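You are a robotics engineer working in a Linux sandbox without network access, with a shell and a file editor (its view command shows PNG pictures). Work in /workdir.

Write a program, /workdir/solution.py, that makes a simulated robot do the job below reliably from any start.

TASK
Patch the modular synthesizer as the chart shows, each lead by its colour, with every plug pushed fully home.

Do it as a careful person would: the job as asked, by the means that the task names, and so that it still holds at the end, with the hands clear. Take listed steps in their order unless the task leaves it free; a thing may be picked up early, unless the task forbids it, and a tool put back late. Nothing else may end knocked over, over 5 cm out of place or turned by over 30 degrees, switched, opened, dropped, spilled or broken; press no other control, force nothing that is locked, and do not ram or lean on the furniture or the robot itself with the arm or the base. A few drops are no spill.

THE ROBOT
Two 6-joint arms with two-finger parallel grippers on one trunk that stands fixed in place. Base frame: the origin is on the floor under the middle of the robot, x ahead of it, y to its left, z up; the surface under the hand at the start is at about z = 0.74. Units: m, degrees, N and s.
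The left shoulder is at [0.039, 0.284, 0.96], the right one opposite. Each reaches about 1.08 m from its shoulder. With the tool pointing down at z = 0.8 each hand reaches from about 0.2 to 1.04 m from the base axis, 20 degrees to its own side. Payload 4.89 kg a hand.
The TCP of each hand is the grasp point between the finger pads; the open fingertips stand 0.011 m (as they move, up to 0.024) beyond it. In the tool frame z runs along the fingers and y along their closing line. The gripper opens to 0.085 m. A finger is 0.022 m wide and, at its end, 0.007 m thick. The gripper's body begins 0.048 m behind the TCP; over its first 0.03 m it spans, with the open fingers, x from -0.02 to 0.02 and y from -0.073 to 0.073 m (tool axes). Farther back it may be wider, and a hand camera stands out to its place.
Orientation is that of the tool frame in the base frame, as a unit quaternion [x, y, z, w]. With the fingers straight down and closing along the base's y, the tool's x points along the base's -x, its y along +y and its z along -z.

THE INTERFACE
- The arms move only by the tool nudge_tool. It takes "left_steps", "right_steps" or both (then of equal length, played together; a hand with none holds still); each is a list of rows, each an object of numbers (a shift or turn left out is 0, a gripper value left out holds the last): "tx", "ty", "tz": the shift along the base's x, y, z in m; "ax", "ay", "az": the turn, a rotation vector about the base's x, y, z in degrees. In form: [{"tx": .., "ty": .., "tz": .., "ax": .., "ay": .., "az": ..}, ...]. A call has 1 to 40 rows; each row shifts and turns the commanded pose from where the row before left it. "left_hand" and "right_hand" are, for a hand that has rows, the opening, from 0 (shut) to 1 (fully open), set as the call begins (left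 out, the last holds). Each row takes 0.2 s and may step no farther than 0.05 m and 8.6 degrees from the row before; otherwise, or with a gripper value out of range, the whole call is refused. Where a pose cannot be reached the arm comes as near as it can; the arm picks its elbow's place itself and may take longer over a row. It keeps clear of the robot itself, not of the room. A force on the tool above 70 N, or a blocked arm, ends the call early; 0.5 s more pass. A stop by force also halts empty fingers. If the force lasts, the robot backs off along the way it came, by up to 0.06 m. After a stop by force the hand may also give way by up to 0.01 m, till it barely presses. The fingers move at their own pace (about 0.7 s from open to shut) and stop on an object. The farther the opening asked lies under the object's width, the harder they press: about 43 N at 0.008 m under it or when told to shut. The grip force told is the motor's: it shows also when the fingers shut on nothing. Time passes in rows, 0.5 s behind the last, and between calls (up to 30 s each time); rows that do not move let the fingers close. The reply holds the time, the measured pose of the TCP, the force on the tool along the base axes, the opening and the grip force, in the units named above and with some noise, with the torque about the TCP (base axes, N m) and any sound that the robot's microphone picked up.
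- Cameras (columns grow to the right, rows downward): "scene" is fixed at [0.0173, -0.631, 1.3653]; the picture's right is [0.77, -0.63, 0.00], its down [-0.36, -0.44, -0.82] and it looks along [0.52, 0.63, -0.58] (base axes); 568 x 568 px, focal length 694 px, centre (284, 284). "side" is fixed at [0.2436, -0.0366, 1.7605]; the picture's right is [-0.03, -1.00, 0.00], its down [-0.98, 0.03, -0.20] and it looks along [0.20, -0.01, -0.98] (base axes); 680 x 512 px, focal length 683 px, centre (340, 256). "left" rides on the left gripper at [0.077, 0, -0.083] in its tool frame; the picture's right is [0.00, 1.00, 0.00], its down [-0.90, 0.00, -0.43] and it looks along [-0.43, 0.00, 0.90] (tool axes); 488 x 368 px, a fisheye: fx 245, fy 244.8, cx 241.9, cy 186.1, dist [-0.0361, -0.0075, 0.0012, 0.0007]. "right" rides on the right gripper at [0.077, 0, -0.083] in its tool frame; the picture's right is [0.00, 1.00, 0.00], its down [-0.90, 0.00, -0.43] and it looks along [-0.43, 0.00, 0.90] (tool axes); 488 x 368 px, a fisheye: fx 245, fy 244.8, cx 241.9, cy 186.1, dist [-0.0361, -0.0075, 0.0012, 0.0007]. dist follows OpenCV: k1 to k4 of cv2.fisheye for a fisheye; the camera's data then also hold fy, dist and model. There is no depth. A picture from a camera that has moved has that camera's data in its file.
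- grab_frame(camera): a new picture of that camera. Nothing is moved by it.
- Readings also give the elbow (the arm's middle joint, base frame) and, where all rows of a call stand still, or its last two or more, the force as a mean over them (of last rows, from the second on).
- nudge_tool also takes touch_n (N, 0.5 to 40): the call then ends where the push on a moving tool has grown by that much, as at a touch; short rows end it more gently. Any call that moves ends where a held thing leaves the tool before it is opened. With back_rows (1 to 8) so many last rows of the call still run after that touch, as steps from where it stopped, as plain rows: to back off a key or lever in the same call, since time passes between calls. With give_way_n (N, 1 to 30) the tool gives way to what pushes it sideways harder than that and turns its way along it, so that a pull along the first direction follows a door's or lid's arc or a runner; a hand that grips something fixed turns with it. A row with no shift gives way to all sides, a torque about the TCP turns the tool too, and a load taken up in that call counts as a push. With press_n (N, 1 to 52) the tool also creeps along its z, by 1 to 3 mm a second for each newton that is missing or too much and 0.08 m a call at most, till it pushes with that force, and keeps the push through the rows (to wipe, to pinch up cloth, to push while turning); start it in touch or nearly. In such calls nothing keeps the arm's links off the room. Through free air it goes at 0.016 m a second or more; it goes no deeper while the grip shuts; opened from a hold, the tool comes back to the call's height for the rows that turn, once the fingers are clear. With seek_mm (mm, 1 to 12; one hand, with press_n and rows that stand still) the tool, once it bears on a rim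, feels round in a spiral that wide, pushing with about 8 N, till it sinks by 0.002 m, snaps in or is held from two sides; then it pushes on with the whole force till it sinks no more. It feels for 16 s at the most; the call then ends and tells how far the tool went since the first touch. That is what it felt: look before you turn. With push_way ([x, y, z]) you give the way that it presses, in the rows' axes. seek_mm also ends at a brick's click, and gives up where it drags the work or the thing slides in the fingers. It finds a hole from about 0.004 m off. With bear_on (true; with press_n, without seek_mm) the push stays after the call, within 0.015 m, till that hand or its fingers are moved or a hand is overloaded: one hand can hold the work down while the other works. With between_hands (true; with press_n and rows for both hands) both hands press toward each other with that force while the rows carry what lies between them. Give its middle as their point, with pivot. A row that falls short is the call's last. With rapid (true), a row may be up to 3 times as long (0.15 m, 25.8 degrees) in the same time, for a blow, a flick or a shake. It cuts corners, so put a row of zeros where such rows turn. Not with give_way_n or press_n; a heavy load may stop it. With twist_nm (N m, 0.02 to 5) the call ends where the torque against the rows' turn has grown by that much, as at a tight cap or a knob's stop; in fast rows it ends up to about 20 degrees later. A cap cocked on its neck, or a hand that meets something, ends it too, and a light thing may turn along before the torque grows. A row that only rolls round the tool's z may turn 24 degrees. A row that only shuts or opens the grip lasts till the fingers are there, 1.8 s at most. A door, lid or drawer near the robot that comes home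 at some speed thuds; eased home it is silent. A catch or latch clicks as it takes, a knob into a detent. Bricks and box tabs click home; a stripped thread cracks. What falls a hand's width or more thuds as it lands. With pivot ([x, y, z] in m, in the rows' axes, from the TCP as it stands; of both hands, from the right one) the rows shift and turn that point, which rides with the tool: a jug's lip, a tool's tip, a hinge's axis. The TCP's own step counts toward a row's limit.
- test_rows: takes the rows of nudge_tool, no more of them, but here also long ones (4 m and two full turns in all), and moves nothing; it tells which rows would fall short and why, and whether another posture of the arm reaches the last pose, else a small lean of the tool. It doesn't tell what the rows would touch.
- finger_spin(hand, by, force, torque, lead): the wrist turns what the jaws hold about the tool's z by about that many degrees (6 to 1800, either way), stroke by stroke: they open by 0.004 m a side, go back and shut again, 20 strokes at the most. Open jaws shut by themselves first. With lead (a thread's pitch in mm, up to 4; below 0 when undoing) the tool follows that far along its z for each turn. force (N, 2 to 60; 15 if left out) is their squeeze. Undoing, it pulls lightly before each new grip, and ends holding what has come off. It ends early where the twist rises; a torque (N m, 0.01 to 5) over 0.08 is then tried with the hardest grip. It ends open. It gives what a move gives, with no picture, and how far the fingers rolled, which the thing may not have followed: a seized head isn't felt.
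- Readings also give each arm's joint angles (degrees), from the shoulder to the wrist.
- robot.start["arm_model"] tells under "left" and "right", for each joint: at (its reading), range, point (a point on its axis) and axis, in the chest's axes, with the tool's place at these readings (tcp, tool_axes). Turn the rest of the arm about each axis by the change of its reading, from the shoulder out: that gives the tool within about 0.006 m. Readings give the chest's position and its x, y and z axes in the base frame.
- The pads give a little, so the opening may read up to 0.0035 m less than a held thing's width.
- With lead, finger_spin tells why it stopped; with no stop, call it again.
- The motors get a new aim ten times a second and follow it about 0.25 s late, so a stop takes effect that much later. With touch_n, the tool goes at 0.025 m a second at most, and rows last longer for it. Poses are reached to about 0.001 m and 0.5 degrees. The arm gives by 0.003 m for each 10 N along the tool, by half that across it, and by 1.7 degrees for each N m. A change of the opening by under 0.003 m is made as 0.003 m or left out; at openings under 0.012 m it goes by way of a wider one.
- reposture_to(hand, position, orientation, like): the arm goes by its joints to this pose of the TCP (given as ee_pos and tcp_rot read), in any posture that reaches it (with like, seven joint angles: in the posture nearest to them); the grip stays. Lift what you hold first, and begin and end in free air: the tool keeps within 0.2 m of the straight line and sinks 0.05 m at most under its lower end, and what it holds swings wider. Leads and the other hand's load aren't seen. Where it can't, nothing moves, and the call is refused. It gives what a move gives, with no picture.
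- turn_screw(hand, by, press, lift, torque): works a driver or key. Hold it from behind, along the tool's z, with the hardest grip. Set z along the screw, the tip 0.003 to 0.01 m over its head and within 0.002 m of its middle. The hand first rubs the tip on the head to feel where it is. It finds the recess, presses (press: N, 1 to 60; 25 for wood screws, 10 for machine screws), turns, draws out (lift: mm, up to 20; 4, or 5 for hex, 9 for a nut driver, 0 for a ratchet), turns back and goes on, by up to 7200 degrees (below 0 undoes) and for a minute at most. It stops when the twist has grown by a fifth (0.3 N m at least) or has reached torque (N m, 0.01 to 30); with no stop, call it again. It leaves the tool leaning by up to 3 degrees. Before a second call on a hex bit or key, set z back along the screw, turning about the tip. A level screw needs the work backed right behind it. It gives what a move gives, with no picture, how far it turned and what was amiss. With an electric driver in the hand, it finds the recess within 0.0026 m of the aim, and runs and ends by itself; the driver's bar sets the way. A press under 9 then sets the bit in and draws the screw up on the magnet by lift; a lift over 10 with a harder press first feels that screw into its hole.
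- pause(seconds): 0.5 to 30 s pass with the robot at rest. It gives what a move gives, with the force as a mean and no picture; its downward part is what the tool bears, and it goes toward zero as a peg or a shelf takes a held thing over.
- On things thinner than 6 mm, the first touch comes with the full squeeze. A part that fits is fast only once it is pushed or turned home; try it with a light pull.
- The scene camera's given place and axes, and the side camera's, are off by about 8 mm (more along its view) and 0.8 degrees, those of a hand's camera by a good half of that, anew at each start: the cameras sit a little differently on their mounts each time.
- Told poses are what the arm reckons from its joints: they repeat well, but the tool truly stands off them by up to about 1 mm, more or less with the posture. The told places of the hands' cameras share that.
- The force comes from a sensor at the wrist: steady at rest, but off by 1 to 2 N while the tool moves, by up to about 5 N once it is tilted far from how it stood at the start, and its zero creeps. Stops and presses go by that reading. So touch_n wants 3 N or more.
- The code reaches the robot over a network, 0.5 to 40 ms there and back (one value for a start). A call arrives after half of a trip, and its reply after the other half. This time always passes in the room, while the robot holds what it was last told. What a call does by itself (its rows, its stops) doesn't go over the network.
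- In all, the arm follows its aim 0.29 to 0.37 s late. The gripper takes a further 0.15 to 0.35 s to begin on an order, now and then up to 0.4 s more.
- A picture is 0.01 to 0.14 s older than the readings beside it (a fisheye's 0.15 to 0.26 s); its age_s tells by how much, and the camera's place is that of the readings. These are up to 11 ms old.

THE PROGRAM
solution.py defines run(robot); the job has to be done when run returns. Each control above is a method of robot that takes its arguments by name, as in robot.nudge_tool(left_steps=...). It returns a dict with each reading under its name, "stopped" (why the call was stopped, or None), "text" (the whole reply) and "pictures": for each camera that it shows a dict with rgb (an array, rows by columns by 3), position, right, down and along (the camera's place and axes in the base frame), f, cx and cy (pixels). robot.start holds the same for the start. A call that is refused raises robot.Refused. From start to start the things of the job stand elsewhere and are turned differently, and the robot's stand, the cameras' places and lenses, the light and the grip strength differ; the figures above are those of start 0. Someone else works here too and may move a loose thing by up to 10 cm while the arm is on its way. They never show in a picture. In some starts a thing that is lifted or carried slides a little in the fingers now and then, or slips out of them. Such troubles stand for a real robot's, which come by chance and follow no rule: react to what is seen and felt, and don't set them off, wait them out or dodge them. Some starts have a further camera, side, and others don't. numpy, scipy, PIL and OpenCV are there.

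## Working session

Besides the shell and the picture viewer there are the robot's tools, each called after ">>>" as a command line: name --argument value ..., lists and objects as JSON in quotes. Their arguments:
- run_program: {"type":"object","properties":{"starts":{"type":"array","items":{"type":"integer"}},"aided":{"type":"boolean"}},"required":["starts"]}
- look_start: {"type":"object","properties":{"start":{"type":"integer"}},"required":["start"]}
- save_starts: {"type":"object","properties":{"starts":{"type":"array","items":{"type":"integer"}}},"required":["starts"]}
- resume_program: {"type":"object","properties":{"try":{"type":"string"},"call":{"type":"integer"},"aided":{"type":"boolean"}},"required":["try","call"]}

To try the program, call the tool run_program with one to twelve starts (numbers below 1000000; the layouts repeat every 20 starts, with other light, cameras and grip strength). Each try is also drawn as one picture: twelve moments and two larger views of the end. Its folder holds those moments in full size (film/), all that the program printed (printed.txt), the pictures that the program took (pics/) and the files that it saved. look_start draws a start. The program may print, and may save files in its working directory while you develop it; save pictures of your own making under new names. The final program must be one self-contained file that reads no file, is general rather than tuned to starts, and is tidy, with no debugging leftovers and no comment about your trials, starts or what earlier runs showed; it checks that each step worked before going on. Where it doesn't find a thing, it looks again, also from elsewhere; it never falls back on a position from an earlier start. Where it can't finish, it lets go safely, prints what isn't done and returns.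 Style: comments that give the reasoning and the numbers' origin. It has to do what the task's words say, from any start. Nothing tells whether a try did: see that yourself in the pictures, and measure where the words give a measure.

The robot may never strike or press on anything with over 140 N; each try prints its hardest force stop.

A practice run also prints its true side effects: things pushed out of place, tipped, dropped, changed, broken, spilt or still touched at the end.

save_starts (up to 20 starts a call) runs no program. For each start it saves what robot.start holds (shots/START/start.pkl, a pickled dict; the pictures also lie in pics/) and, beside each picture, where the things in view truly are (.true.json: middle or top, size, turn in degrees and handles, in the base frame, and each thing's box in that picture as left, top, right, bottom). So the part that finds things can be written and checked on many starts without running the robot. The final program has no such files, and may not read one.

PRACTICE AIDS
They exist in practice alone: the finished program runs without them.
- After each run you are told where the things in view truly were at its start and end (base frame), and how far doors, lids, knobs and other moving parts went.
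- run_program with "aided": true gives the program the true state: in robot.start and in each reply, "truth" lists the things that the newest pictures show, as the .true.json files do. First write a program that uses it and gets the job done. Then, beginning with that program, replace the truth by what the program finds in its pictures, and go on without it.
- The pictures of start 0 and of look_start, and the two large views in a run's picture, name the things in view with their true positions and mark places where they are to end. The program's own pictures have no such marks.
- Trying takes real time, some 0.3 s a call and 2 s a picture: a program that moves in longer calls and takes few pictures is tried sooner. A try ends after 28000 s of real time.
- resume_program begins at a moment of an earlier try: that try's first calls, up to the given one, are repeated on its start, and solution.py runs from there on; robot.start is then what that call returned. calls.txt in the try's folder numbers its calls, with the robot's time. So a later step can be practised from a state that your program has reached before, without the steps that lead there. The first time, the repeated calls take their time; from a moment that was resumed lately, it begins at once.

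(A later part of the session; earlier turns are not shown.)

```bash
cd /workdir; cat src/a_base.py src/b_view.py src/c_boards.py
```

```text
import cv2
import numpy as np
from scipy import ndimage, optimize
from scipy.spatial import cKDTree
from scipy.spatial.transform import Rotation

UP = np.array([0.0, 0.0, 1.0])
HANDS = ("left", "right")
OTHER = {"left": "right", "right": "left"}
SIDE = {"left": 1.0, "right": -1.0}     # sign of y on the hand's own side
TABLE_Z = 0.74
FULL_OPEN = 0.085
NO_SPHERES = np.zeros((0, 4))


def unit(v):
    return v / np.linalg.norm(v, axis=-1, keepdims=True)


def heading(degrees):
    """The level unit vector at this angle from the base's x."""
    a = np.radians(degrees)
    return np.stack([np.cos(a), np.sin(a), 0.0 * a], -1)


def turn(rotvec):
    return Rotation.from_rotvec(rotvec).as_matrix()


def angle_between(a, b):
    return np.degrees(np.arccos(np.clip(unit(a) @ unit(b), -1, 1)))


def aim(yaw, lean):
    """Tool axes with the fingers leaning from straight down toward `yaw`.

    The camera rides on the side that faces away from `yaw`.
    """
    down = np.diag([-1.0, 1.0, -1.0])
    return turn(np.multiply.outer(np.radians(yaw), UP)) @ turn([0, -np.radians(lean), 0]) @ down


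def ramp(x, zero, one):
    return np.clip((x - zero) / (one - zero), 0.0, 1.0)


def search(score, middle, spread, step):
    """The best point within `spread` of `middle` and its score: a grid, then ever finer ones round the best."""
    def grid(centre, half, step):
        axes = [c + s * np.arange(-round(h / s), round(h / s) + 1) for c, h, s in zip(centre, half, step)]
        return np.stack(np.meshgrid(*axes), -1).reshape(-1, len(axes))

    points, step = grid(middle, spread, step), np.array(step)
    for keep in (24, 8, 3, 1):
        scores = np.concatenate([score(points[k:k + 4000]) for k in range(0, len(points), 4000)])
        best, step = points[np.argsort(-scores)[:keep]], step / 2
        points = np.concatenate([grid(point, step, step) for point in best])
    return best[0], float(scores.max())


# ---------------------------------------------------------------- robot shape

def finger_reach(width):
    """How far the fingertips stand beyond the TCP: they swing on 57 mm links."""
    return 0.024 - 0.057 + np.sqrt(0.057 ** 2 - (width / 2 - 0.005) ** 2)


def finger_boxes(width):
    """The two fingers as (low corner, high corner) in the tool frame."""
    tip, inner = finger_reach(width), width / 2
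    return [(np.array([-0.011, y, tip - 0.044]), np.array([0.011, y + 0.013, tip]))
            for y in (inner, -inner - 0.013)]


def chain(a, b, radius, count):
    """Spheres (x, y, z, radius) from a to b; a and b may be stacks of points."""
    t = np.linspace(0, 1, count)[:, None]
    centres = np.asarray(a)[..., None, :] * (1 - t) + np.asarray(b)[..., None, :] * t
    return np.concatenate([centres, np.full(centres.shape[:-1] + (1,), radius)], -1)


def gripper_spheres(width):
    """The gripper behind its fingers, in the tool frame, as measured from side views."""
    tip, half, opened = finger_reach(width), width / 2, width / FULL_OPEN
    parts = [chain([0, -0.022, -0.070], [0, 0.022, -0.070], 0.024, 3),         # palm
             chain([0, 0, -0.110], [0, 0, -0.240], 0.040, 6),                   # motor and wrist
             chain([-0.043, 0, -0.092], [-0.043, 0, -0.112], 0.026, 2),         # box at its back
             chain([0.082, 0, -0.098], [0.082, 0, -0.098], 0.023, 1)]           # camera
    for s in (1, -1):
        knuckle = [0, s * (0.057 + 0.010 * opened), -0.067 - 0.019 * opened]
        parts.append(chain([0, s * (half + 0.022), tip - 0.051], knuckle, 0.013, 5))
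        parts.append(chain([0, s * (half + 0.004), tip - 0.050], [0, s * 0.013, -0.060], 0.016, 3))
    return np.concatenate(parts)


def finger_points(width):
    """Points on the fingers' outlines, as spheres of no size."""
    grids = [np.stack(np.meshgrid(*map(np.linspace, lo, hi, (3, 2, 4))), -1).reshape(-1, 3)
             for lo, hi in finger_boxes(width)]
    return np.pad(np.concatenate(grids), ((0, 0), (0, 1)))


def placed(spheres, p, R):
    """Tool-frame spheres at one pose or at a stack of poses."""
    centres = p[..., None, :] + spheres[:, :3] @ np.swapaxes(R, -1, -2)
    radii = np.broadcast_to(spheres[:, 3:], centres.shape[:-1] + (1,))
    return np.concatenate([centres, radii], -1)


def sphere_gaps(spheres, others):
    """For each sphere, the gap to the nearest of the others."""
    apart = np.linalg.norm(spheres[..., :, None, :3] - others[..., None, :, :3], axis=-1)
    return (apart - others[..., None, :, 3]).min(-1, initial=np.inf) - spheres[..., 3]


UPPER_ARM, FROM_WRIST = np.s_[:6], np.s_[14:]       # among the spheres of an arm


class Arm:
    """Closed-form kinematics of one arm, in the elbow-up posture that it starts in."""

    def __init__(self, model, chest):
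        point, axis = np.array(model["point"]) + chest, np.array(model["axis"])
        tcp, across = np.array(model["tcp"]) + chest, axis[1]

        def in_plane(v):
            return np.linalg.norm(v - (v @ across) * across)

        wrist = point[5] + ((tcp - point[5]) @ axis[5]) * axis[5]
        self.base, self.sense = point[0], np.sign(axis[0][2])
        self.offset = (wrist - self.base) @ across
        self.upper, self.fore = in_plane(point[3] - point[1]), in_plane(point[4] - point[3])
        self.link, self.tool = np.linalg.norm(wrist - point[5]), np.linalg.norm(tcp - wrist)
        self.limits = np.delete(np.array(model["range"]), 2, 0)     # the third entry is no joint

    def solve(self, p, R):
        """Joint angles (NaN out of reach) and the links' spheres for a stack of poses."""
        x, z = R[..., 0], R[..., 2]
        wrist = p - self.tool * z
        d = wrist - self.base
        with np.errstate(invalid="ignore"):
            swing = np.arctan2(d[:, 1], d[:, 0]) - np.arcsin(self.offset / np.hypot(d[:, 0], d[:, 1]))
            out = np.stack([np.cos(swing), np.sin(swing), 0 * swing], -1)
            across = np.cross(UP, out)
            link = unit(np.cross(z, across))
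            cuff = wrist - self.link * link
            r, h = ((cuff - self.base) * out).sum(-1), cuff[:, 2] - self.base[2]
            bend = np.arccos((r * r + h * h - self.upper ** 2 - self.fore ** 2) / (2 * self.upper * self.fore))
        lift = np.arctan2(r, h) - np.arctan2(self.fore * np.sin(bend), self.upper + self.fore * np.cos(bend))
        pitch = lift + bend + np.arctan2(link[:, 2], (link * out).sum(-1))
        tilt = np.pi / 2 - self.sense * np.arcsin((z * across).sum(-1))
        roll = -self.sense * np.arctan2((np.cross(link, x) * z).sum(-1), -(link * x).sum(-1))
        joints = np.degrees(np.stack([self.sense * swing, lift, bend, pitch, tilt, roll], -1))
        elbow = self.base + self.upper * (np.sin(lift)[:, None] * out + np.cos(lift)[:, None] * UP)
        aside = self.offset * across
        spheres = np.concatenate([chain(self.base + aside, elbow + aside, 0.062, 6),
                                  chain(elbow, cuff - aside, 0.055, 8),
                                  chain(cuff - 1.2 * aside, cuff, 0.050, 4),
                                  chain(cuff - 0.02 * link, wrist, 0.050, 4),
                                  chain(wrist - 0.02 * z, wrist, 0.048, 2)], 1)
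        return joints, spheres

    def slack(self, joints):
        """Degrees left to the nearest joint stop; a near-straight elbow counts as one."""
        room = np.minimum(joints - self.limits[:, 0], self.limits[:, 1] - joints).min(-1)
        return np.nan_to_num(np.minimum(room, joints[:, 2] - 15), nan=-90.0)


def poses_between(start, goal, count):
    """Poses evenly spaced on the straight move from `start` to `goal`, without the start itself."""
    t = np.arange(1, count + 1)[:, None] / count
    rotvec = Rotation.from_matrix(goal[1] @ start[1].T).as_rotvec()
    return start[0] + t * (goal[0] - start[0]), turn(t * rotvec) @ start[1]


def poses_along(start, goals, step, degrees):
    """Poses on straight moves through `goals`, at most `step` and `degrees` apart."""
    legs = []
    for a, b in zip([start] + goals, goals):
        angle = np.degrees(Rotation.from_matrix(b[1] @ a[1].T).magnitude())
        legs.append(poses_between(a, b, int(max(np.linalg.norm(b[0] - a[0]) / step, angle / degrees)) + 1))
    return tuple(np.concatenate(part) for part in zip(*legs))


# -------------------------------------------------------------------- cameras

FAR = 10.0


class Lens:
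    """What belongs to one hand's camera: its fisheye model, mounting error and colour cast."""

    def __init__(self, picture):
        self.focal = np.array([picture["f"], picture.get("fy", picture["f"])])
        self.centre = np.array([picture["cx"], picture["cy"]])
        self.k = np.array(picture.get("dist", np.zeros(4)))
        self.mount = np.zeros(6)        # rotation vector and shift, in the camera's axes
        self.gain = np.ones(3, np.float32)
        rows, cols = picture["rgb"].shape[:2]
        m = (np.stack(np.meshgrid(np.arange(cols), np.arange(rows)), -1) - self.centre) / self.focal
        radius = np.maximum(np.linalg.norm(m, axis=-1), 1e-9)
        table = np.linspace(0, 1.5, 1500)
        theta = np.interp(radius, self.distort(table), table)
        self.rays = np.dstack([m * (np.sin(theta) / radius)[..., None], np.cos(theta)])
        self.lit = radius < 1.02        # the fisheye's image circle; the corners are black

    def distort(self, theta):
        t = theta * theta
        return theta * (1 + t * (self.k[0] + t * (self.k[1] + t * (self.k[2] + t * self.k[3]))))

    def pixel(self, q):
        r = np.maximum(np.hypot(q[..., 0], q[..., 1]), 1e-9)
        theta = np.minimum(np.arctan2(r, q[..., 2]), 1.5)
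        return q[..., :2] * (self.distort(theta) / r)[..., None] * self.focal + self.centre


class View:
    """One picture of a hand's camera, with the shape of the robot when it was taken."""

    def __init__(self, hand, picture, lens, grippers, links):
        self.hand, self.lens, self.raw = hand, lens, picture["rgb"]
        self.grippers, self.links = grippers, links     # {hand: (p, R, width)}, other arm's spheres
        u, _, vt = np.linalg.svd(np.array([picture[k] for k in ("right", "down", "along")]).T)
        self.told = (np.array(picture["position"]), u @ vt)
        self.wobble = np.zeros(6)       # the arm's own error in this picture, once the panel has shown it
        self.refresh()

    def refresh(self):
        """Apply the lens's present calibration."""
        self.eye, self.axes = self.mounted(self.lens.mount + self.wobble)
        self.rgb = self.raw.astype(np.float32) * self.lens.gain
        self.cache = {}

    def mounted(self, error):
        eye, axes = self.told
        return eye + axes @ error[3:], axes @ turn(error[:3])

    def pixel(self, points):
        return self.lens.pixel((points - self.eye) @ self.axes)

    def rays(self, window=np.s_[:, :]):
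        return self.lens.rays[window] @ self.axes.T

    def sample(self, image, points, smooth=True):
        """Values of `image` where the points appear; zero outside the picture."""
        uv = self.pixel(points).astype(np.float32).reshape(-1, 2)
        n = len(uv)
        grid = np.pad(uv, ((0, -n % 1024), (0, 0))).reshape(-1, 1024, 2)    # remap wants a 2-D map
        got = cv2.remap(image, grid, None, cv2.INTER_LINEAR if smooth else cv2.INTER_NEAREST)
        return got.reshape((-1,) + image.shape[2:])[:n].reshape(points.shape[:-1] + image.shape[2:])

    def free_range(self):
        """How far each pixel sees before it meets the robot; zero in the black corners."""
        if "range" not in self.cache:
            rays = self.rays(np.s_[::2, ::2]).astype(np.float32)
            depth = np.where(self.lens.lit[::2, ::2], FAR, 0.0)
            spheres = [self.links]
            for p, R, width in self.grippers.values():
                body = placed(gripper_spheres(width), p, R)
                spheres.append(body[np.linalg.norm(body[:, :3] - self.eye, axis=1) > body[:, 3] + 0.008])
                for lo, hi in finger_boxes(width):
                    depth = np.minimum(depth, box_depth((self.eye - p) @ R, rays @ R, lo - 0.0005, hi + 0.0005))
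            spheres = np.concatenate(spheres)
            distances = np.linalg.norm(spheres[:, :3] - self.eye, axis=1)
            cones = np.sqrt(1 - np.minimum((spheres[:, 3] + 0.003) / distances, 1) ** 2)
            hit = rays @ unit(spheres[:, :3] - self.eye).T.astype(np.float32) > cones
            depth = np.minimum(depth, np.where(hit, (distances - spheres[:, 3]).astype(np.float32), FAR).min(-1))
            size = self.raw.shape[1::-1]
            self.cache["range"] = cv2.resize(depth.astype(np.float32), size, interpolation=cv2.INTER_NEAREST)
        return self.cache["range"]

    def open_pixels(self):
        """1 where the picture surely shows the room and not the robot, else 0."""
        if "open" not in self.cache:
            self.cache["open"] = cv2.erode((self.free_range() == FAR).astype(np.float32), np.ones((7, 7)))
        return self.cache["open"]

    def sees(self, points):
        return self.sample(self.free_range(), points, False) > np.linalg.norm(points - self.eye, axis=-1)


def box_depth(origin, rays, lo, hi):
    """Distance along each ray to an axis-aligned box; infinite where it misses."""
    with np.errstate(divide="ignore", invalid="ignore"):
        a, b = (lo - origin) / rays, (hi - origin) / rays
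    enter, leave = np.minimum(a, b).max(-1), np.maximum(a, b).min(-1)
    return np.where((enter <= leave) & (leave > 0), enter, np.inf)


def balance_colours(lens, views):
    """Set the gains that make the grey table, most of any overhead picture, neutral."""
    pixels = np.concatenate([v.raw[v.open_pixels() > 0] for v in views]).astype(np.float32)
    level = np.median(pixels, axis=0)
    for spread in (0.3, 0.15):
        level = np.median(pixels[np.abs(pixels / level - 1).max(1) < spread], axis=0)
    lens.gain = (1 / level).astype(np.float32)


# ------------------------------------------------------- synthesizer and chart
# Both stand on the table, so each has a place (x, y, yaw). Their own frames have x to
# the back, y to the left and z up from the table. Sizes and colours were measured in
# rectified pictures; colours are relative to the table's grey.

MODULE_COLOURS = [(1.5, 1.5, 1.55), (0.45, 0.45, 0.45), (1.65, 1.6, 1.4), (0.65, 0.8, 1.0), (1.5, 1.5, 1.55)]
JACKS = [(module, row) for row in ("rear", "front") for module in range(5)]

MODULE_PITCH = 0.056
JACK_ROWS = {"rear": -0.0045, "front": -0.0445}
PANEL_HEIGHT, KNOB_HEIGHT = 0.0515, 0.064
SYNTH_HALF = np.array([0.067, 0.150])

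CHART_LEAN = np.radians(28)
CHART_PITCH = 0.0775
CHART_ROWS = {"rear": 0.163, "front": 0.107}
CHART_HALF_WIDTH, CHART_LENGTH = 0.21, 0.30


def to_base(place, local):
    """Points of a thing's own frame in the base frame; `place` may be a stack."""
    x, y, yaw = (np.asarray(place)[..., i, None] for i in range(3))
    c, s = np.cos(np.radians(yaw)), np.sin(np.radians(yaw))
    a, b, z = np.asarray(local, x.dtype).reshape(-1, 3).T
    points = np.stack(np.broadcast_arrays(x + c * a - s * b, y + s * a + c * b, TABLE_Z + z), -1)
    return points.reshape(np.shape(place)[:-1] + np.shape(local))


def to_own(place, points):
    return (points - [place[0], place[1], TABLE_Z]) @ turn(UP * np.radians(place[2]))


def on_panel(jack):
    return np.array([JACK_ROWS[jack[1]], (2 - jack[0]) * MODULE_PITCH, PANEL_HEIGHT])


def on_chart(left, up):
    return [up * np.sin(CHART_LEAN), left, up * np.cos(CHART_LEAN)]


def synth_pattern():
    """Points on the five modules, the wooden cheeks and the table round them, with their colours."""
    spots = []
    for back in (-0.052, -0.030, 0.008, 0.052):
        for module, colour in enumerate(MODULE_COLOURS):
            spots += [([back, (2 - module) * MODULE_PITCH + side, PANEL_HEIGHT], colour) for side in (-0.018, 0.018)]
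        spots += [([back, side, PANEL_HEIGHT], (1.0, 0.66, 0.45)) for side in (-0.145, 0.145)]
    for back in (-0.085, 0.085):
        spots += [([back, (2 - module) * MODULE_PITCH, PANEL_HEIGHT], (0.8, 0.8, 0.8)) for module in range(5)]
    return tuple(np.array(column) for column in zip(*spots))


def chart_pattern():
    """Points on the chart's drawing of the modules and on its white margin, with their colours."""
    spots = []
    for module, colour in enumerate(MODULE_COLOURS):
        middle = (2 - module) * CHART_PITCH
        for up in (0.087, 0.130, 0.190, 0.232):
            spots += [(on_chart(middle + side, up), colour) for side in (-0.031, 0.031)]
        for side in (-0.018, 0.018):
            spots.append((on_chart(middle + side, 0.213), (0.45, 0.45, 0.45)))      # a drawn knob
            spots += [(on_chart(middle + side, up), (1.6, 1.6, 1.6)) for up in (0.012, 0.072)]
    return tuple(np.array(column) for column in zip(*spots))


def tones(rgb):
    """Brightness and warmth, in a form in which a change of light only adds a constant."""
    log = np.log(rgb + 0.1)
    return np.stack([log.mean(-1), 1.5 * (log[..., 0] - log[..., 2])], -1).astype(np.float32)


def likeness(views, pattern, places):
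    """Correlation of the pattern with the pictures at each place, weighted by what is in view."""
    local, expected = pattern[0], tones(pattern[1])
    points = to_base(places.astype(np.float32), local)
    total, weight = 0.0, 0.3        # a glimpse of a corner must not score like a full view
    for view in views:
        if "tones" not in view.cache:
            view.cache["tones"] = np.dstack([tones(cv2.GaussianBlur(view.rgb, (0, 0), 1.0)), view.open_pixels()])
        seen = view.sample(view.cache["tones"], points)
        w = (seen[..., 2:] > 0.99).astype(np.float32)
        n = np.maximum(w.sum(1, keepdims=True), 1)
        a, b = (w * (t - (w * t).sum(1, keepdims=True) / n) for t in (seen[..., :2], expected))
        share = (n[:, 0, 0] / len(local)) ** 2
        total = total + share * (a * b).sum((1, 2)) / np.sqrt((a * a).sum((1, 2)) * (b * b).sum((1, 2)) + 1e-3)
        weight = weight + share
    return total / weight


def locate(views, pattern, middle, spread):
    """The best place for a pattern within `spread` of `middle`, and its score."""
    return search(lambda places: likeness(views, pattern, places), middle, spread, (0.012, 0.012, 8.0))


def fine_contrast(view):
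    """Letters and edges without the shading behind them, between -1 and 1; zero on the robot."""
    if "fine" not in view.cache:
        log = np.log(view.rgb.mean(-1) + 0.1)
        view.cache["fine"] = np.tanh(4 * (cv2.GaussianBlur(log, (0, 0), 0.8) - cv2.GaussianBlur(log, (0, 0), 3.0))) * view.open_pixels()
    return view.cache["fine"]


class Lettering:
    """The print on the bare panel, learnt from pictures. It still fixes the place when most jacks are filled."""

    def __init__(self, views, place):
        spots = np.stack(np.meshgrid(np.arange(-0.064, 0.012, 0.0015), np.arange(-0.138, 0.139, 0.0015), PANEL_HEIGHT), -1).reshape(-1, 3)
        shades = np.mean([view.sample(fine_contrast(view), to_base(place, spots)) for view in views], axis=0)
        # Half the spots are the darkest and half the lightest, so that plain darkness matches nothing.
        keep = np.argsort(shades)[np.r_[0:1200:3, -1200:0:3]]
        self.spots, self.shades = spots[keep], np.sign(shades[keep]).astype(np.float32)

    def locate(self, views, middle):
        """The best place within 2 cm and 4 degrees of `middle`, and its score."""
        def score(places):
            points = to_base(places.astype(np.float32), self.spots)
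            return np.mean([view.sample(fine_contrast(view), points) @ self.shades for view in views], axis=0) / len(self.shades)

        return search(score, middle, (0.02, 0.01, 4), (0.002, 0.002, 1.0))


RING_PIXEL = 0.00035


def ring_filters(radius=0.007, count=8):
    """An orthonormal set of zero-mean round patterns, and the disc that they cover."""
    n = int(radius / RING_PIXEL) + 1
    r = np.hypot(*np.mgrid[-n:n + 1, -n:n + 1]) * RING_PIXEL / radius
    window = np.sqrt(ramp(r, 1.0, 0.85))
    waves = np.linalg.qr(np.stack([(window * np.cos(np.pi * k * r)).ravel() for k in range(count)], 1))[0]
    return [(window * wave.reshape(r.shape)).astype(np.float32) for wave in waves.T], (window ** 2).astype(np.float32)


def find_rings(view, place, jacks, reach):
    """Pixels of these jacks' centres, sought within `reach` of where `place` puts them.

    A jack's metal ring is lighter or darker than its module and may flash in the light, so
    what is sought is only roundness: the share of the contrast that round patterns explain.
    """
    filters, disc = ring_filters()
    rim, n = len(disc) // 2, int(reach / RING_PIXEL)
    offsets = np.stack(np.mgrid[-n - rim:n + rim + 1, -n - rim:n + rim + 1], -1) * RING_PIXEL
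    offsets = np.pad(offsets, ((0, 0), (0, 0), (0, 1)))
    grey, maps = view.rgb.mean(-1), {}
    for jack in jacks:
        points = to_base(place, on_panel(jack) + offsets)
        if view.sample(view.open_pixels(), points[n:-n:4, n:-n:4]).min() < 0.5:
            continue
        patch = view.sample(grey, points)
        patch -= patch.mean()
        parts = [cv2.matchTemplate(patch, f, cv2.TM_CCORR) ** 2 for f in filters]
        contrast = cv2.matchTemplate(patch * patch, disc, cv2.TM_CCORR) - parts[0]
        maps[jack] = sum(parts[1:]) / (contrast + 0.001 * disc.sum())
    if not maps:
        return {}
    # All jacks are off by about the same shift; that keeps a printed "O" from passing for one.
    near = int(0.003 / RING_PIXEL)
    common = sum(ndimage.gaussian_filter(ndimage.maximum_filter(m, near), near / 2) for m in maps.values())
    i0, j0 = np.unravel_index(common.argmax(), common.shape)
    around = np.hypot(*(np.indices(common.shape) - np.array([i0, j0])[:, None, None])) < 1.5 * near
    found = {}
    for jack, m in maps.items():
        i, j = np.unravel_index((m * around).argmax(), m.shape)
        if m[i, j] > 0.5 and 0 < i < 2 * n and 0 < j < 2 * n and m[i, j] == m[i - 1:i + 2, j - 1:j + 2].max():
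            shift = [k - n + (a - c) / (2 * (a - 2 * b + c) - 1e-9)
                     for k, (a, b, c) in ((i, m[i - 1:i + 2, j]), (j, m[i, j - 1:j + 2]))]
            found[jack] = view.pixel(to_base(place, on_panel(jack) + np.append(shift, 0) * RING_PIXEL))
    return found


def fit_panel(views, place, jacks, reach, lenses=()):
    """Refine the synthesizer's place from its empty jacks' rings, and with it the given lenses' mounts.

    Returns the place and how many ring sightings agree with it.
    """
    sightings = [(view, rings) for view in views for rings in [find_rings(view, place, jacks, reach)] if rings]
    if not sightings:
        return place, 0
    local = [np.array([on_panel(jack) for jack in rings]) for _, rings in sightings]
    pixels = [np.array(list(rings.values())) for _, rings in sightings]
    # Unknowns are in units of their expected size: the mounts are off by about 0.5 degrees and
    # 5 mm, and the arm's reckoning by about half a millimetre in each single picture.
    place_unit, mount_unit = reach * np.array([0.5, 0.5, 200]), np.repeat([0.008, 0.005], 3)
    arm_unit = np.repeat([0.0008, 0.0004], 3)

    def unpack(x):
        blocks = x[3:].reshape(-1, 6)
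        return place + x[:3] * place_unit, blocks[:len(lenses)] * mount_unit, blocks[len(lenses):] * arm_unit

    def misses(x):
        where, mounts, wobbles = unpack(x)
        out = []
        for (view, _), points, uv, wobble in zip(sightings, local, pixels, wobbles):
            mount = mounts[lenses.index(view.lens)] if view.lens in lenses else view.lens.mount
            eye, axes = view.mounted(mount + wobble)
            out.append(view.lens.pixel((to_base(where, points) - eye) @ axes) - uv)
        return np.concatenate(out)

    def residuals(x):
        e = misses(x) / 0.2     # a ring's centre is found to about 0.2 pixels
        return np.concatenate([(e / (1 + (e * e).sum(1, keepdims=True) / 9) ** 0.25).ravel(), x])

    x = optimize.least_squares(residuals, np.zeros(3 + 6 * (len(lenses) + len(sightings))), max_nfev=25).x
    where, mounts, wobbles = unpack(x)
    agree = int((np.linalg.norm(misses(x), axis=1) < 1.0).sum())
    for lens, mount in zip(lenses, mounts):
        lens.mount = mount
    for (view, _), wobble in zip(sightings, wobbles):
        view.wobble = wobble
        view.refresh()
    return where, agree
```

```bash
cd /workdir; cat src/d_plugs.py src/e_room.py src/g_grasps.py
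```

```text
# ---------------------------------------------------------------------- plugs

# Hue (degrees) and saturation of each lead once the table is made neutral, and how far the hue
# may stray: half the way to the next colour on the table (another lead, a teal block, a module).
LEAD_COLOURS = {"red": (2.0, 0.65, 10), "orange": (22.0, 0.76, 10), "yellow": (46.5, 0.76, 11),
                "green": (131.0, 0.52, 25), "blue": (223.5, 0.63, 12)}

PIN_LENGTH, PIN_RADIUS, BARREL_LENGTH, BARREL_RADIUS = 0.014, 0.00175, 0.024, 0.006
# The outline as (distance behind the barrel's face, radius): barrel, strain relief, start of the cord.
OUTLINE = np.array([(s, BARREL_RADIUS) for s in (0.002, 0.004, 0.008, 0.012, 0.017, 0.021)]
                   + [(0.029, 0.0038), (0.033, 0.0032), (0.038, 0.0022), (0.041, 0.0022)])


class Plug:
    """A plug by the middle of its barrel's face and the way from there to its cord."""

    def __init__(self, face, back, score=0.0):
        self.face, self.back, self.score = face, back, score
        self.tip, self.middle = face - PIN_LENGTH * back, face + BARREL_LENGTH / 2 * back

    def carried(self, p, R):
        """This plug, given in a tool frame, in the base frame."""
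        return Plug(p + R @ self.face, R @ self.back, self.score)

    def seen_from(self, p, R):
        return Plug((self.face - p) @ R, self.back @ R, self.score)


def coloured(view, colour):
    """For each pixel, the share of it that a lead of this colour covers."""
    if colour not in view.cache:
        hue, saturation, value = cv2.split(cv2.cvtColor(cv2.GaussianBlur(view.rgb, (0, 0), 0.5), cv2.COLOR_RGB2HSV))
        own_hue, own_saturation, stray = LEAD_COLOURS[colour]
        chroma = saturation * value * ramp(np.abs((hue - own_hue + 180) % 360 - 180) / stray, 1.2, 0.7)
        # Saturation tells a lead from duller things (the 0.1 mutes the grain in black parts);
        # the comparison with the nearby peak puts the edge halfway whatever lies behind it.
        strong = chroma / (value + 0.1) / (0.92 * own_saturation)
        edge = chroma / (cv2.dilate(chroma, np.ones((5, 5))) + 0.01)
        view.cache[colour] = np.minimum(np.minimum(strong, edge / 0.9), 1).astype(np.float32)
    return view.cache[colour]


def signed_distance(share, zoom):
    """Distance in pixels to the half-share edge, positive inside, on a grid `zoom` times finer."""
    inside = (cv2.resize(share, None, fx=zoom, fy=zoom, interpolation=cv2.INTER_LINEAR) > 0.5).astype(np.uint8)
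    inner, outer = (np.minimum(cv2.distanceTransform(m, cv2.DIST_L2, 5), 1000) for m in (inside, 1 - inside))
    return np.where(inside, inner - 0.5, 0.5 - outer) / zoom


def barrel_points(views, colour, lo, hi):
    """The likeliest points in a box to lie in a barrel: of the right thickness from all sides."""
    points = np.stack(np.meshgrid(*[np.arange(a, b, 0.004, np.float32) for a, b in zip(lo, hi)]), -1).reshape(-1, 3)
    hits = np.zeros(len(points))
    for view in views:
        hits += view.sample(coloured(view, colour), points) > 0.5
    points = points[hits >= 2]
    if not len(points):
        return []
    total, weight = 0.0, 0.5
    for view in views:
        depth = signed_distance(coloured(view, colour), 1).astype(np.float32)
        radius = BARREL_RADIUS * view.lens.focal[0] / np.linalg.norm(points - view.eye, axis=1)
        own, around = (view.sample(m, points) / radius for m in (depth, cv2.dilate(depth, np.ones((9, 9)))))
        seen = view.sees(points)
        total = total + seen * ramp(own, 0.25, 0.75) * ramp(around, 1.8, 1.3)
        weight = weight + seen
    score, best = total / weight, []
    while len(best) < 10 and score.max() > 0.2:
        best.append(points[score.argmax()])
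        score[np.linalg.norm(points - best[-1], axis=1) < 0.015] = 0
    return best


def picture_axes(view, face, back):
    """Across and along a plug as the camera sees it, and how far its face bulges out in that view."""
    sight = unit(face - view.eye)
    across = unit(np.cross(back, sight) + 1e-9)
    return across, np.cross(sight, across), BARREL_RADIUS * np.abs((back * sight).sum(-1, keepdims=True))


def plug_score(views, colour, face, back):
    """For stacks of poses: near 1 where all views show a blunt barrel, alone, with a thin tail."""
    parts = {"barrel": [(s, a) for s in (0.003, 0.009, 0.015, 0.021) for a in (-0.003, 0.003)],
             "tail": [(0.029, 0), (0.035, 0), (0.041, 0)],
             "beside": [(s, a) for s in (0.003, 0.012, 0.021) for a in (-0.0095, 0.0095)],
             "neck": [(0.039, -0.0045), (0.039, 0.0045)],
             "ahead": [(0, -0.003), (0, 0.003)]}
    s, a = np.concatenate(list(parts.values())).astype(np.float32).T[..., None]
    part = np.repeat(list(parts), [len(spots) for spots in parts.values()])
    filled, count = 0.0, 0.0
    for view in views:
        across, along, bulge = (v[:, None] for v in picture_axes(view, face, back))
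        points = face[:, None] + s * back[:, None] + a * across - (part == "ahead")[:, None] * (bulge + 0.004) * along
        share, seen = ramp(view.sample(coloured(view, colour), points), 0.2, 0.6), view.sees(points)
        filled, count = filled + share * seen, count + seen

    def share_of(name):
        return filled[:, part == name].sum(1) / (count[:, part == name].sum(1) + 0.1)

    # A bent cord may cover one side of the neck; only a thick thing covers both.
    neck = (filled / (count + 0.1))[:, part == "neck"].min(1)
    return (share_of("barrel") * (0.3 + 0.7 * share_of("tail"))
            * ramp(share_of("beside"), 0.6, 0) * (1 - neck) * (1 - 0.8 * share_of("ahead")))


def fit_plug(views, colour, plug, pads=None):
    """Lay a plug's outline on the colour's edges in all views.

    `pads` is the pose of a hand that holds it; its pads keep the plug in their middle plane.
    """
    zoom, maps = 3, []
    for view in views:
        half = int(0.045 * view.lens.focal[0] / np.linalg.norm(plug.middle - view.eye))
        corner = np.round(view.pixel(plug.middle)) - half
        crop = cv2.getRectSubPix(coloured(view, colour), (2 * half + 1,) * 2, tuple(map(float, corner + half)))
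        maps.append((corner, signed_distance(crop, zoom)))
    sideways = np.linalg.svd(plug.back[None])[2][1:]
    arc = np.radians([50, 62, 118, 130])[:, None]       # the pin hides the middle of the face's rim

    def pose(x):
        return plug.face + 0.01 * x[:3], unit(plug.back + 0.3 * x[3:] @ sideways)

    def outline(view, face, back):
        across, along, bulge = picture_axes(view, face, back)
        sides = [face + OUTLINE[:, :1] * back + k * OUTLINE[:, 1:] * across for k in (-1, 1)]
        return np.concatenate(sides + [face + BARREL_RADIUS * np.cos(arc) * across - bulge * np.sin(arc) * along])

    def residuals(x, seen, tolerance):
        face, back = pose(x)
        out = [x]
        for view, (corner, distance), use in zip(views, maps, seen):
            uv = (view.pixel(outline(view, face, back)[use]) - corner + 0.5) * zoom - 0.5
            e = ndimage.map_coordinates(distance, uv.T[::-1], order=1, mode="nearest") / 0.5    # good to half a pixel
            out.append(e / np.sqrt(1 + (e / tolerance) ** 2))
        if pads is not None:
            out.append([(face - pads[0]) @ pads[1][:, 1] / 0.0002, back @ pads[1][:, 1] / 0.005])
        return np.concatenate(out)

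    x = np.zeros(5)
    for tolerance in (6.0, 2.0):
        seen = [view.sees(outline(view, *pose(x))) for view in views]
        x = optimize.least_squares(lambda y: residuals(y - 1, seen, tolerance), x + 1, diff_step=0.01, max_nfev=20).x - 1
    face, back = pose(x)
    return Plug(face, back, float(plug_score(views, colour, face[None], back[None])[0]))


def all_ways(count=300):
    """Unit vectors spread evenly over the sphere."""
    z, a = np.linspace(-1, 1, count), np.arange(count) * np.pi * (3 - np.sqrt(5))
    return np.stack([np.sqrt(1 - z * z) * np.cos(a), np.sqrt(1 - z * z) * np.sin(a), z], -1)


def find_plugs(views, colour, lo, hi):
    """The plugs of this colour in a box, in any attitude, the surest first."""
    backs = np.repeat(all_ways(), 6, 0)
    behind = np.tile(np.linspace(0.003, 0.023, 6), len(backs) // 6)[:, None]
    found = []
    for point in barrel_points(views, colour, lo, hi):
        faces = point - behind * backs
        scores = plug_score(views, colour, faces, backs)
        if scores.max() > 0.25:
            found.append(fit_plug(views, colour, Plug(faces[scores.argmax()], backs[scores.argmax()])))
    # A weaker fit on a surer one's body is the same plug again, often the wrong way round.
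    distinct, taken = [], NO_SPHERES
    for plug in sorted(found, key=lambda p: -p.score):
        if sphere_gaps(np.append(plug.middle, 0.0)[None], taken)[0] > 0:
            distinct.append(plug)
            taken = np.concatenate([taken, chain(plug.face, plug.face + 0.04 * plug.back, 0.010, 9)])
    return distinct


# ------------------------------------------------------------ chart's reading

def read_chart(views, place):
    """{colour: its two jacks, left one first}, or None unless every drawn lead has two clear ends."""
    ring = [(0.0055 * np.cos(a), 0.0055 * np.sin(a)) for a in np.arange(8) * np.pi / 4]     # dots are 8.5 mm in radius
    shifts = np.arange(-0.010, 0.0101, 0.002)
    local = np.array([[[on_chart((2 - module) * CHART_PITCH + a + left, CHART_ROWS[row] + b + up) for a, b in ring]
                       for module, row in JACKS] for left in shifts for up in shifts])
    points = to_base(place, local)
    filled, count = 0.0, 0.1
    for view in views:
        seen = view.sees(points)
        filled = filled + np.stack([(seen * (view.sample(coloured(view, c), points) > 0.5)).sum(-1) for c in LEAD_COLOURS], -1)
        count = count + seen.sum(-1, keepdims=True)
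    shares = filled / count
    shares = shares[shares.max(-1).sum(-1).argmax()]
    # A drawn cord that only crosses a jack covers under a third of the ring, a dot most of it.
    if ((shares.max(-1) > 0.35) & (shares.max(-1) < 0.6)).any():
        return None
    ends = {c: sorted(jack for jack, share in zip(JACKS, column) if share >= 0.6) for c, column in zip(LEAD_COLOURS, shares.T)}
    patch = {colour: jacks for colour, jacks in ends.items() if jacks}
    return patch if patch and all(len(jacks) == 2 for jacks in patch.values()) else None


# ------------------------------------------------------------------ obstacles

CELL = 0.01
GRID_ORIGIN = np.array([0.0, -0.85, TABLE_Z])
GRID_SHAPE = (120, 171, 40)
CHART_DEPTH = 0.193


def bare(view):
    """1 where a pixel shows bare table: wide, smooth and grey, which a pale label or cap is not."""
    if "bare" not in view.cache:
        _, saturation, value = cv2.split(cv2.cvtColor(cv2.GaussianBlur(view.rgb, (0, 0), 1.2), cv2.COLOR_RGB2HSV))
        slope = np.hypot(*np.gradient(np.log(value + 0.1)))
        smooth = (saturation < 0.13) & (value > 0.35) & (slope < 0.03) & (view.open_pixels() > 0)
        labels, _ = ndimage.label(ndimage.binary_opening(smooth, iterations=1))
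        wide = (np.bincount(labels.ravel()) > 2500)[labels] & (labels > 0)
        view.cache["bare"] = ndimage.binary_dilation(wide).astype(np.float32)
    return view.cache["bare"]


def box_distance(points, lo, hi):
    outside = np.maximum(np.subtract(lo, points), np.subtract(points, hi))
    return np.linalg.norm(np.maximum(outside, 0), axis=-1) + np.minimum(outside.max(-1), 0)


class Room:
    """What stands on the table: the synthesizer and chart by their sizes, the rest as carved from views.

    A point is free if some view shows bare table behind it, and solid if every view that
    should show table behind it shows something else.
    """

    def __init__(self, views, synth, chart):
        self.synth = synth
        cells = GRID_ORIGIN + CELL * np.stack(np.indices(GRID_SHAPE[:2] + (1,)), -1)[:, :, 0]
        covered = ~np.any([view.sample(bare(view), cells) > 0.9 for view in views], axis=0)
        # The table is convex, so what lies outside the hull of its bare part is floor.
        labels, _ = ndimage.label(~covered)
        largest = np.argwhere(labels == np.bincount(labels.ravel())[1:].argmax() + 1)
        table = cv2.fillConvexPoly(np.zeros(GRID_SHAPE[:2], np.uint8), cv2.convexHull(largest[:, ::-1].astype(np.int32)), 1)
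        self.table = table = cv2.erode(table, np.ones((3, 3)))
        covered &= (table > 0) & (np.abs(to_own(synth, cells)[..., :2]) > SYNTH_HALF + 0.02).any(-1)

        levels = np.arange(1, 26) * CELL
        points, free, judged = cells[covered][:, None] + levels[:, None] * UP, False, False
        for view in views:
            behind = view.eye + (points - view.eye) * ((view.eye[2] - TABLE_Z) / np.maximum(view.eye[2] - points[..., 2:], 1e-3))
            on_table = ndimage.map_coordinates(table, np.moveaxis((behind - GRID_ORIGIN)[..., :2] / CELL, -1, 0), order=0) > 0
            judged |= on_table & (view.sample(view.open_pixels(), points) > 0.9)
            free |= view.sample(bare(view), points) > 0.9
        solid = judged & ~free
        # A column ends at its first gap of 3 cm: a pale label may cut a shorter one into a bottle.
        unbroken = np.logical_and.accumulate(ndimage.maximum_filter1d(solid, 3, origin=-1), axis=1)
        heights = np.zeros(GRID_SHAPE[:2])
        heights[covered] = (levels * solid * unbroken).max(1)
        # Leads are left out by their lowness; the rest grows by a cell for what carving nibbled off.
        heights = ndimage.maximum_filter(np.where(heights < 0.035, -1.0, heights + CELL), 3)
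        back, left, _ = np.moveaxis(to_own(chart, cells), -1, 0)
        under_chart = (np.abs(left) < CHART_HALF_WIDTH + CELL) & (back > -CELL) & (back < CHART_DEPTH)
        heights[under_chart] = np.minimum((back + CELL) / np.tan(CHART_LEAN), CHART_LENGTH * np.cos(CHART_LEAN))[under_chart]
        self.heights = heights
        self.distance = (ndimage.distance_transform_edt(np.arange(GRID_SHAPE[2]) * CELL > heights[..., None]) - 0.5) * CELL

    def clearance(self, spheres):
        """For each sphere, the gap to the nearest thing."""
        centres = spheres[..., :3]
        own = to_own(self.synth, centres)
        gaps = [centres[..., 2] - TABLE_Z,
                box_distance(own, np.append(-SYNTH_HALF, 0), np.append(SYNTH_HALF, PANEL_HEIGHT)),
                box_distance(own, [0.02, -SYNTH_HALF[1], 0], np.append(SYNTH_HALF, KNOB_HEIGHT)),
                ndimage.map_coordinates(self.distance, np.moveaxis((centres - GRID_ORIGIN) / CELL, -1, 0), order=1, mode="nearest")]
        return np.minimum.reduce(gaps) - spheres[..., 3]


# --------------------------------------------------------------------- grasps
# A grasp is told by its slant, the angle from the fingers to the pin. At 45 degrees a lying
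# plug can be taken from above and later stood upright without the hand touching the panel.

BEST_SLANT = 45
APPROACH = 0.045
PAD = np.array([[-0.011, finger_reach(0.012) - 0.038], [0.011, finger_reach(0.012)]])   # (x, z) of its corners


def plug_in_pads(slant, depth):
    """A plug in the tool frame: the pads' far corner `depth` beyond its axis, 3 mm of barrel left free."""
    a = np.radians(slant)
    pin, inward = np.array([np.sin(a), 0, np.cos(a)]), np.array([-np.cos(a), 0, np.sin(a)]) * np.sign(slant)
    corners = np.array([[x, 0, PAD[1, 1]] for x in PAD[:, 0]])
    deepest = corners[(corners @ inward).argmax()]
    # Fingers that lean back from the pin end up over the barrel's middle.
    ahead = max(((corners - deepest) @ pin).max() + 0.004, 0.008)
    return Plug(deepest - depth * inward + ahead * pin, -pin), inward


def slant_of(plug):
    return np.degrees(np.arctan2(-plug.back[0], -plug.back[2]))


def gripped_length(plug):
    """How much of the barrel of a plug, given in the tool frame, lies between the pads."""
    axis = (plug.face + np.arange(0.0005, BARREL_LENGTH, 0.001)[:, None] * plug.back)[:, ::2]
    return 0.001 * ((axis > PAD[0]) & (axis < PAD[1])).all(1).sum()


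def fit_to_insert(plug):
    """Whether a plug, given in the tool frame, can be pushed home as it is held."""
    free = min((np.array([x, 0, PAD[1, 1]]) - plug.face) @ plug.back for x in PAD[:, 0])
    return 30 < slant_of(plug) < 58 and gripped_length(plug) > 0.006 and free > 0.001


def grasps(hands, hand, plug, wish, width):
    """The free grasps of a plug, best first, as (cost, pose, way in, plug as it will be held).

    `wish` is the best way in. A hand may also come in skewed, to keep its knuckles off a
    bottle: the closing pads turn the plug into line.
    """
    roll, skew = (np.radians(g).reshape(-1, 1) for g in np.meshgrid(np.arange(-90, 91, 15), np.arange(-20, 21, 10)))
    ways_in = turn(roll * plug.back) @ unit(wish - (wish @ plug.back) * plug.back)
    backs = turn(skew * ways_in) @ plug.back
    frames = np.stack([backs, ways_in, np.cross(backs, ways_in)], -1)
    found = []
    for slant, awkward in ((BEST_SLANT, 0.0), (53, 0.2), (70, 1.0), (90, 1.0), (115, 1.3), (135, 1.6),
                           (-45, 1.6), (-90, 1.4), (-135, 1.8)):
        for depth in (0.011, 0.008, 0.005, 0.004):
            own, inward = plug_in_pads(slant, depth)
            axes = frames @ np.array([own.back, inward, np.cross(own.back, inward)])
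            points = plug.middle - axes @ own.middle
            cost = awkward - 60 * depth + 0.6 * np.abs(roll[:, 0]) + np.abs(skew[:, 0])
            above_table = placed(finger_points(width), points, axes)[..., 2].min(1) > TABLE_Z
            found += [(cost[k], (points[k], axes[k]), ways_in[k], own) for k in np.flatnonzero(above_table)]
    found = sorted(found, key=lambda grasp: grasp[0])[:300]
    if not found:
        return []
    points, axes, ways_in = map(np.array, zip(*[pose + (way_in,) for _, pose, way_in, _ in found]))
    closed, near, outside = (hands.margins({hand: (points - out * ways_in, axes)}, width) for out in (0, 0.012, APPROACH))
    # The fingertips all but graze the table, so room to spare is rewarded a little way out.
    roomy = np.minimum(np.minimum(near, outside), 0.012)
    free = [(grasp[0] - 50 * room,) + grasp[1:] for grasp, room, gap in zip(found, roomy, closed) if min(room, gap) > 0]
    return sorted(free, key=lambda grasp: grasp[0])


def upright(own, yaw, tip):
    """The tool pose, facing `yaw`, that stands a held plug upright with its tip at `tip`."""
    R = aim(yaw, slant_of(own))
    return tip - R @ own.tip, R


def in_clear_view(points, p, R):
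    """Whether the camera of a hand at this pose has the points in its picture, beside its fingers and their plug."""
    sight = np.einsum("...i,...ij->...j", unit(points - p - R @ CAMERA), R)
    return (sight @ CAMERA_AXIS > 0.62) & (np.abs(sight[..., 1]) > 0.25)


def body_evidence(view, colour, faces, backs, from_side):
    """For stacks of poses, spot by spot on the barrel and relief: above 0 on the colour, below 0 on plain background.

    Dark parts count neither way. Spots behind a finger, where the cord may cross in front, give NaN.
    """
    if ("body", colour) not in view.cache:
        share, clear = coloured(view, colour), cv2.dilate(view.free_range(), np.ones((3, 3))) > 0.3
        view.cache["body", colour] = (share - (1 - share) * ramp(view.rgb.max(-1), 0.4, 0.6) * clear).astype(np.float32)
    s, a = np.array([(s, a) for s in np.arange(0.001, 0.042, 0.002) for a in np.arange(-0.005, 0.006, 0.002)
                     if abs(a) < np.interp(s, [0.0239, 0.024, 0.035], [0.006, 0.0045, 0.0029])], np.float32).T[..., None]
    rounding = np.sqrt(1 - (a / BARREL_RADIUS) ** 2) * (2 * s / BARREL_LENGTH - 1) * (s < BARREL_LENGTH)
    across, along, bulge = picture_axes(view, faces, backs)
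    points = faces[:, None] + s * backs[:, None] + a * across[:, None] + rounding * (bulge * along)[:, None]
    # Each spot counts by the area that it covers in the picture.
    length = np.abs((backs * along).sum(-1)) + 0.3 * bulge[:, 0] / BARREL_RADIUS
    distance = np.linalg.norm(faces + BARREL_LENGTH / 2 * backs - view.eye, axis=1)
    evidence = (length * (distance.mean() / distance) ** 2)[:, None] * view.sample(view.cache["body", colour], points)
    return np.where(view.sees(points), evidence, np.nan) if from_side else evidence


def pin_evidence(view, colour, faces, backs):
    """For stacks of poses: near 1 where an edge runs along each side of the bare metal pin; below 0 on a cord."""
    if "slope" not in view.cache:
        down, right = np.gradient(np.log(cv2.GaussianBlur(view.rgb.mean(-1), (0, 0), 0.7) + 0.15))
        view.cache["slope"] = (np.dstack([right, down]) / (np.hypot(right, down) + 0.06)[..., None]).astype(np.float32)
    across = picture_axes(view, faces, backs)[0]
    axis = faces[:, None] - np.linspace(0.003, PIN_LENGTH - 0.002, 7)[:, None] * backs[:, None]
    along = unit(view.pixel(axis[:, 0]) - view.pixel(axis[:, -1]))[:, None]
    edges = []
    for side in (-PIN_RADIUS, PIN_RADIUS):
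        slope = view.sample(view.cache["slope"], axis + side * across[:, None])
        edges.append(np.abs((slope * along[..., ::-1] * [1, -1]).sum(-1)) - np.abs((slope * along).sum(-1)))
    cord = ramp(view.sample(coloured(view, colour), axis), 0.5, 0.9)
    return ((np.minimum(*edges) + np.mean(edges, axis=0)) / 2 * (1 - cord) - cord).mean(1)


def find_held(views, colour, hand, own):
    """A held plug in the tool frame, sought round where it was.

    It mostly slides and turns in the pads' plane, but the soft pads also let it lean a few
    degrees out of it. The fingers hide most of the barrel, so the pin settles where the tip is.
    Of one camera's views the least favourable counts at each spot: a block of the same
    colour is not behind the plug in all of them.
    """
    def poses(x):
        backs = turn(x[:, 3:4] * [0, 1, 0]) @ unit(own.back * [1, 0, 1]) + x[:, 4:] * [0, 1, 0]
        return own.middle * [1, 0, 1] + x[:, :3] - BARREL_LENGTH / 2 * backs, unit(backs)

    def score(x):
        faces, backs = poses(x)
        # Between two looks it seldom slides over 4 mm or turns over 12 degrees, but it can.
        moved = (x[:, 0] ** 2 + x[:, 2] ** 2) / 0.004 ** 2 + (x[:, 3] / 0.2) ** 2
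        total = -0.02 * np.log1p(moved) - 0.01 * (x[:, 1] / 0.001) ** 2 - 0.01 * (x[:, 4] / 0.05) ** 2
        for camera in HANDS:
            bodies, pins = [], []
            for view in (view for view in views if view.hand == camera):
                p, R, _ = view.grippers[hand]
                plugs = (p + faces @ R.T).astype(np.float32), (backs @ R.T).astype(np.float32)
                bodies.append(body_evidence(view, colour, *plugs, camera != hand))
                pins.append(pin_evidence(view, colour, *plugs))
            total += np.nan_to_num(np.fmin.reduce(bodies)).mean(1) + 0.2 * np.mean(pins, axis=0)
        return total

    rough, _ = search(score, np.zeros(5), (0.014, 0, 0.014, 0.84, 0), (0.002, 0.0004, 0.002, 0.12, 0.02))
    best, value = search(score, rough, (0.0024, 0, 0.0024, 0.18, 0.06), (0.0012, 0.001, 0.0012, 0.06, 0.06))
    return Plug(*(v[0] for v in poses(best[None])), value)
```

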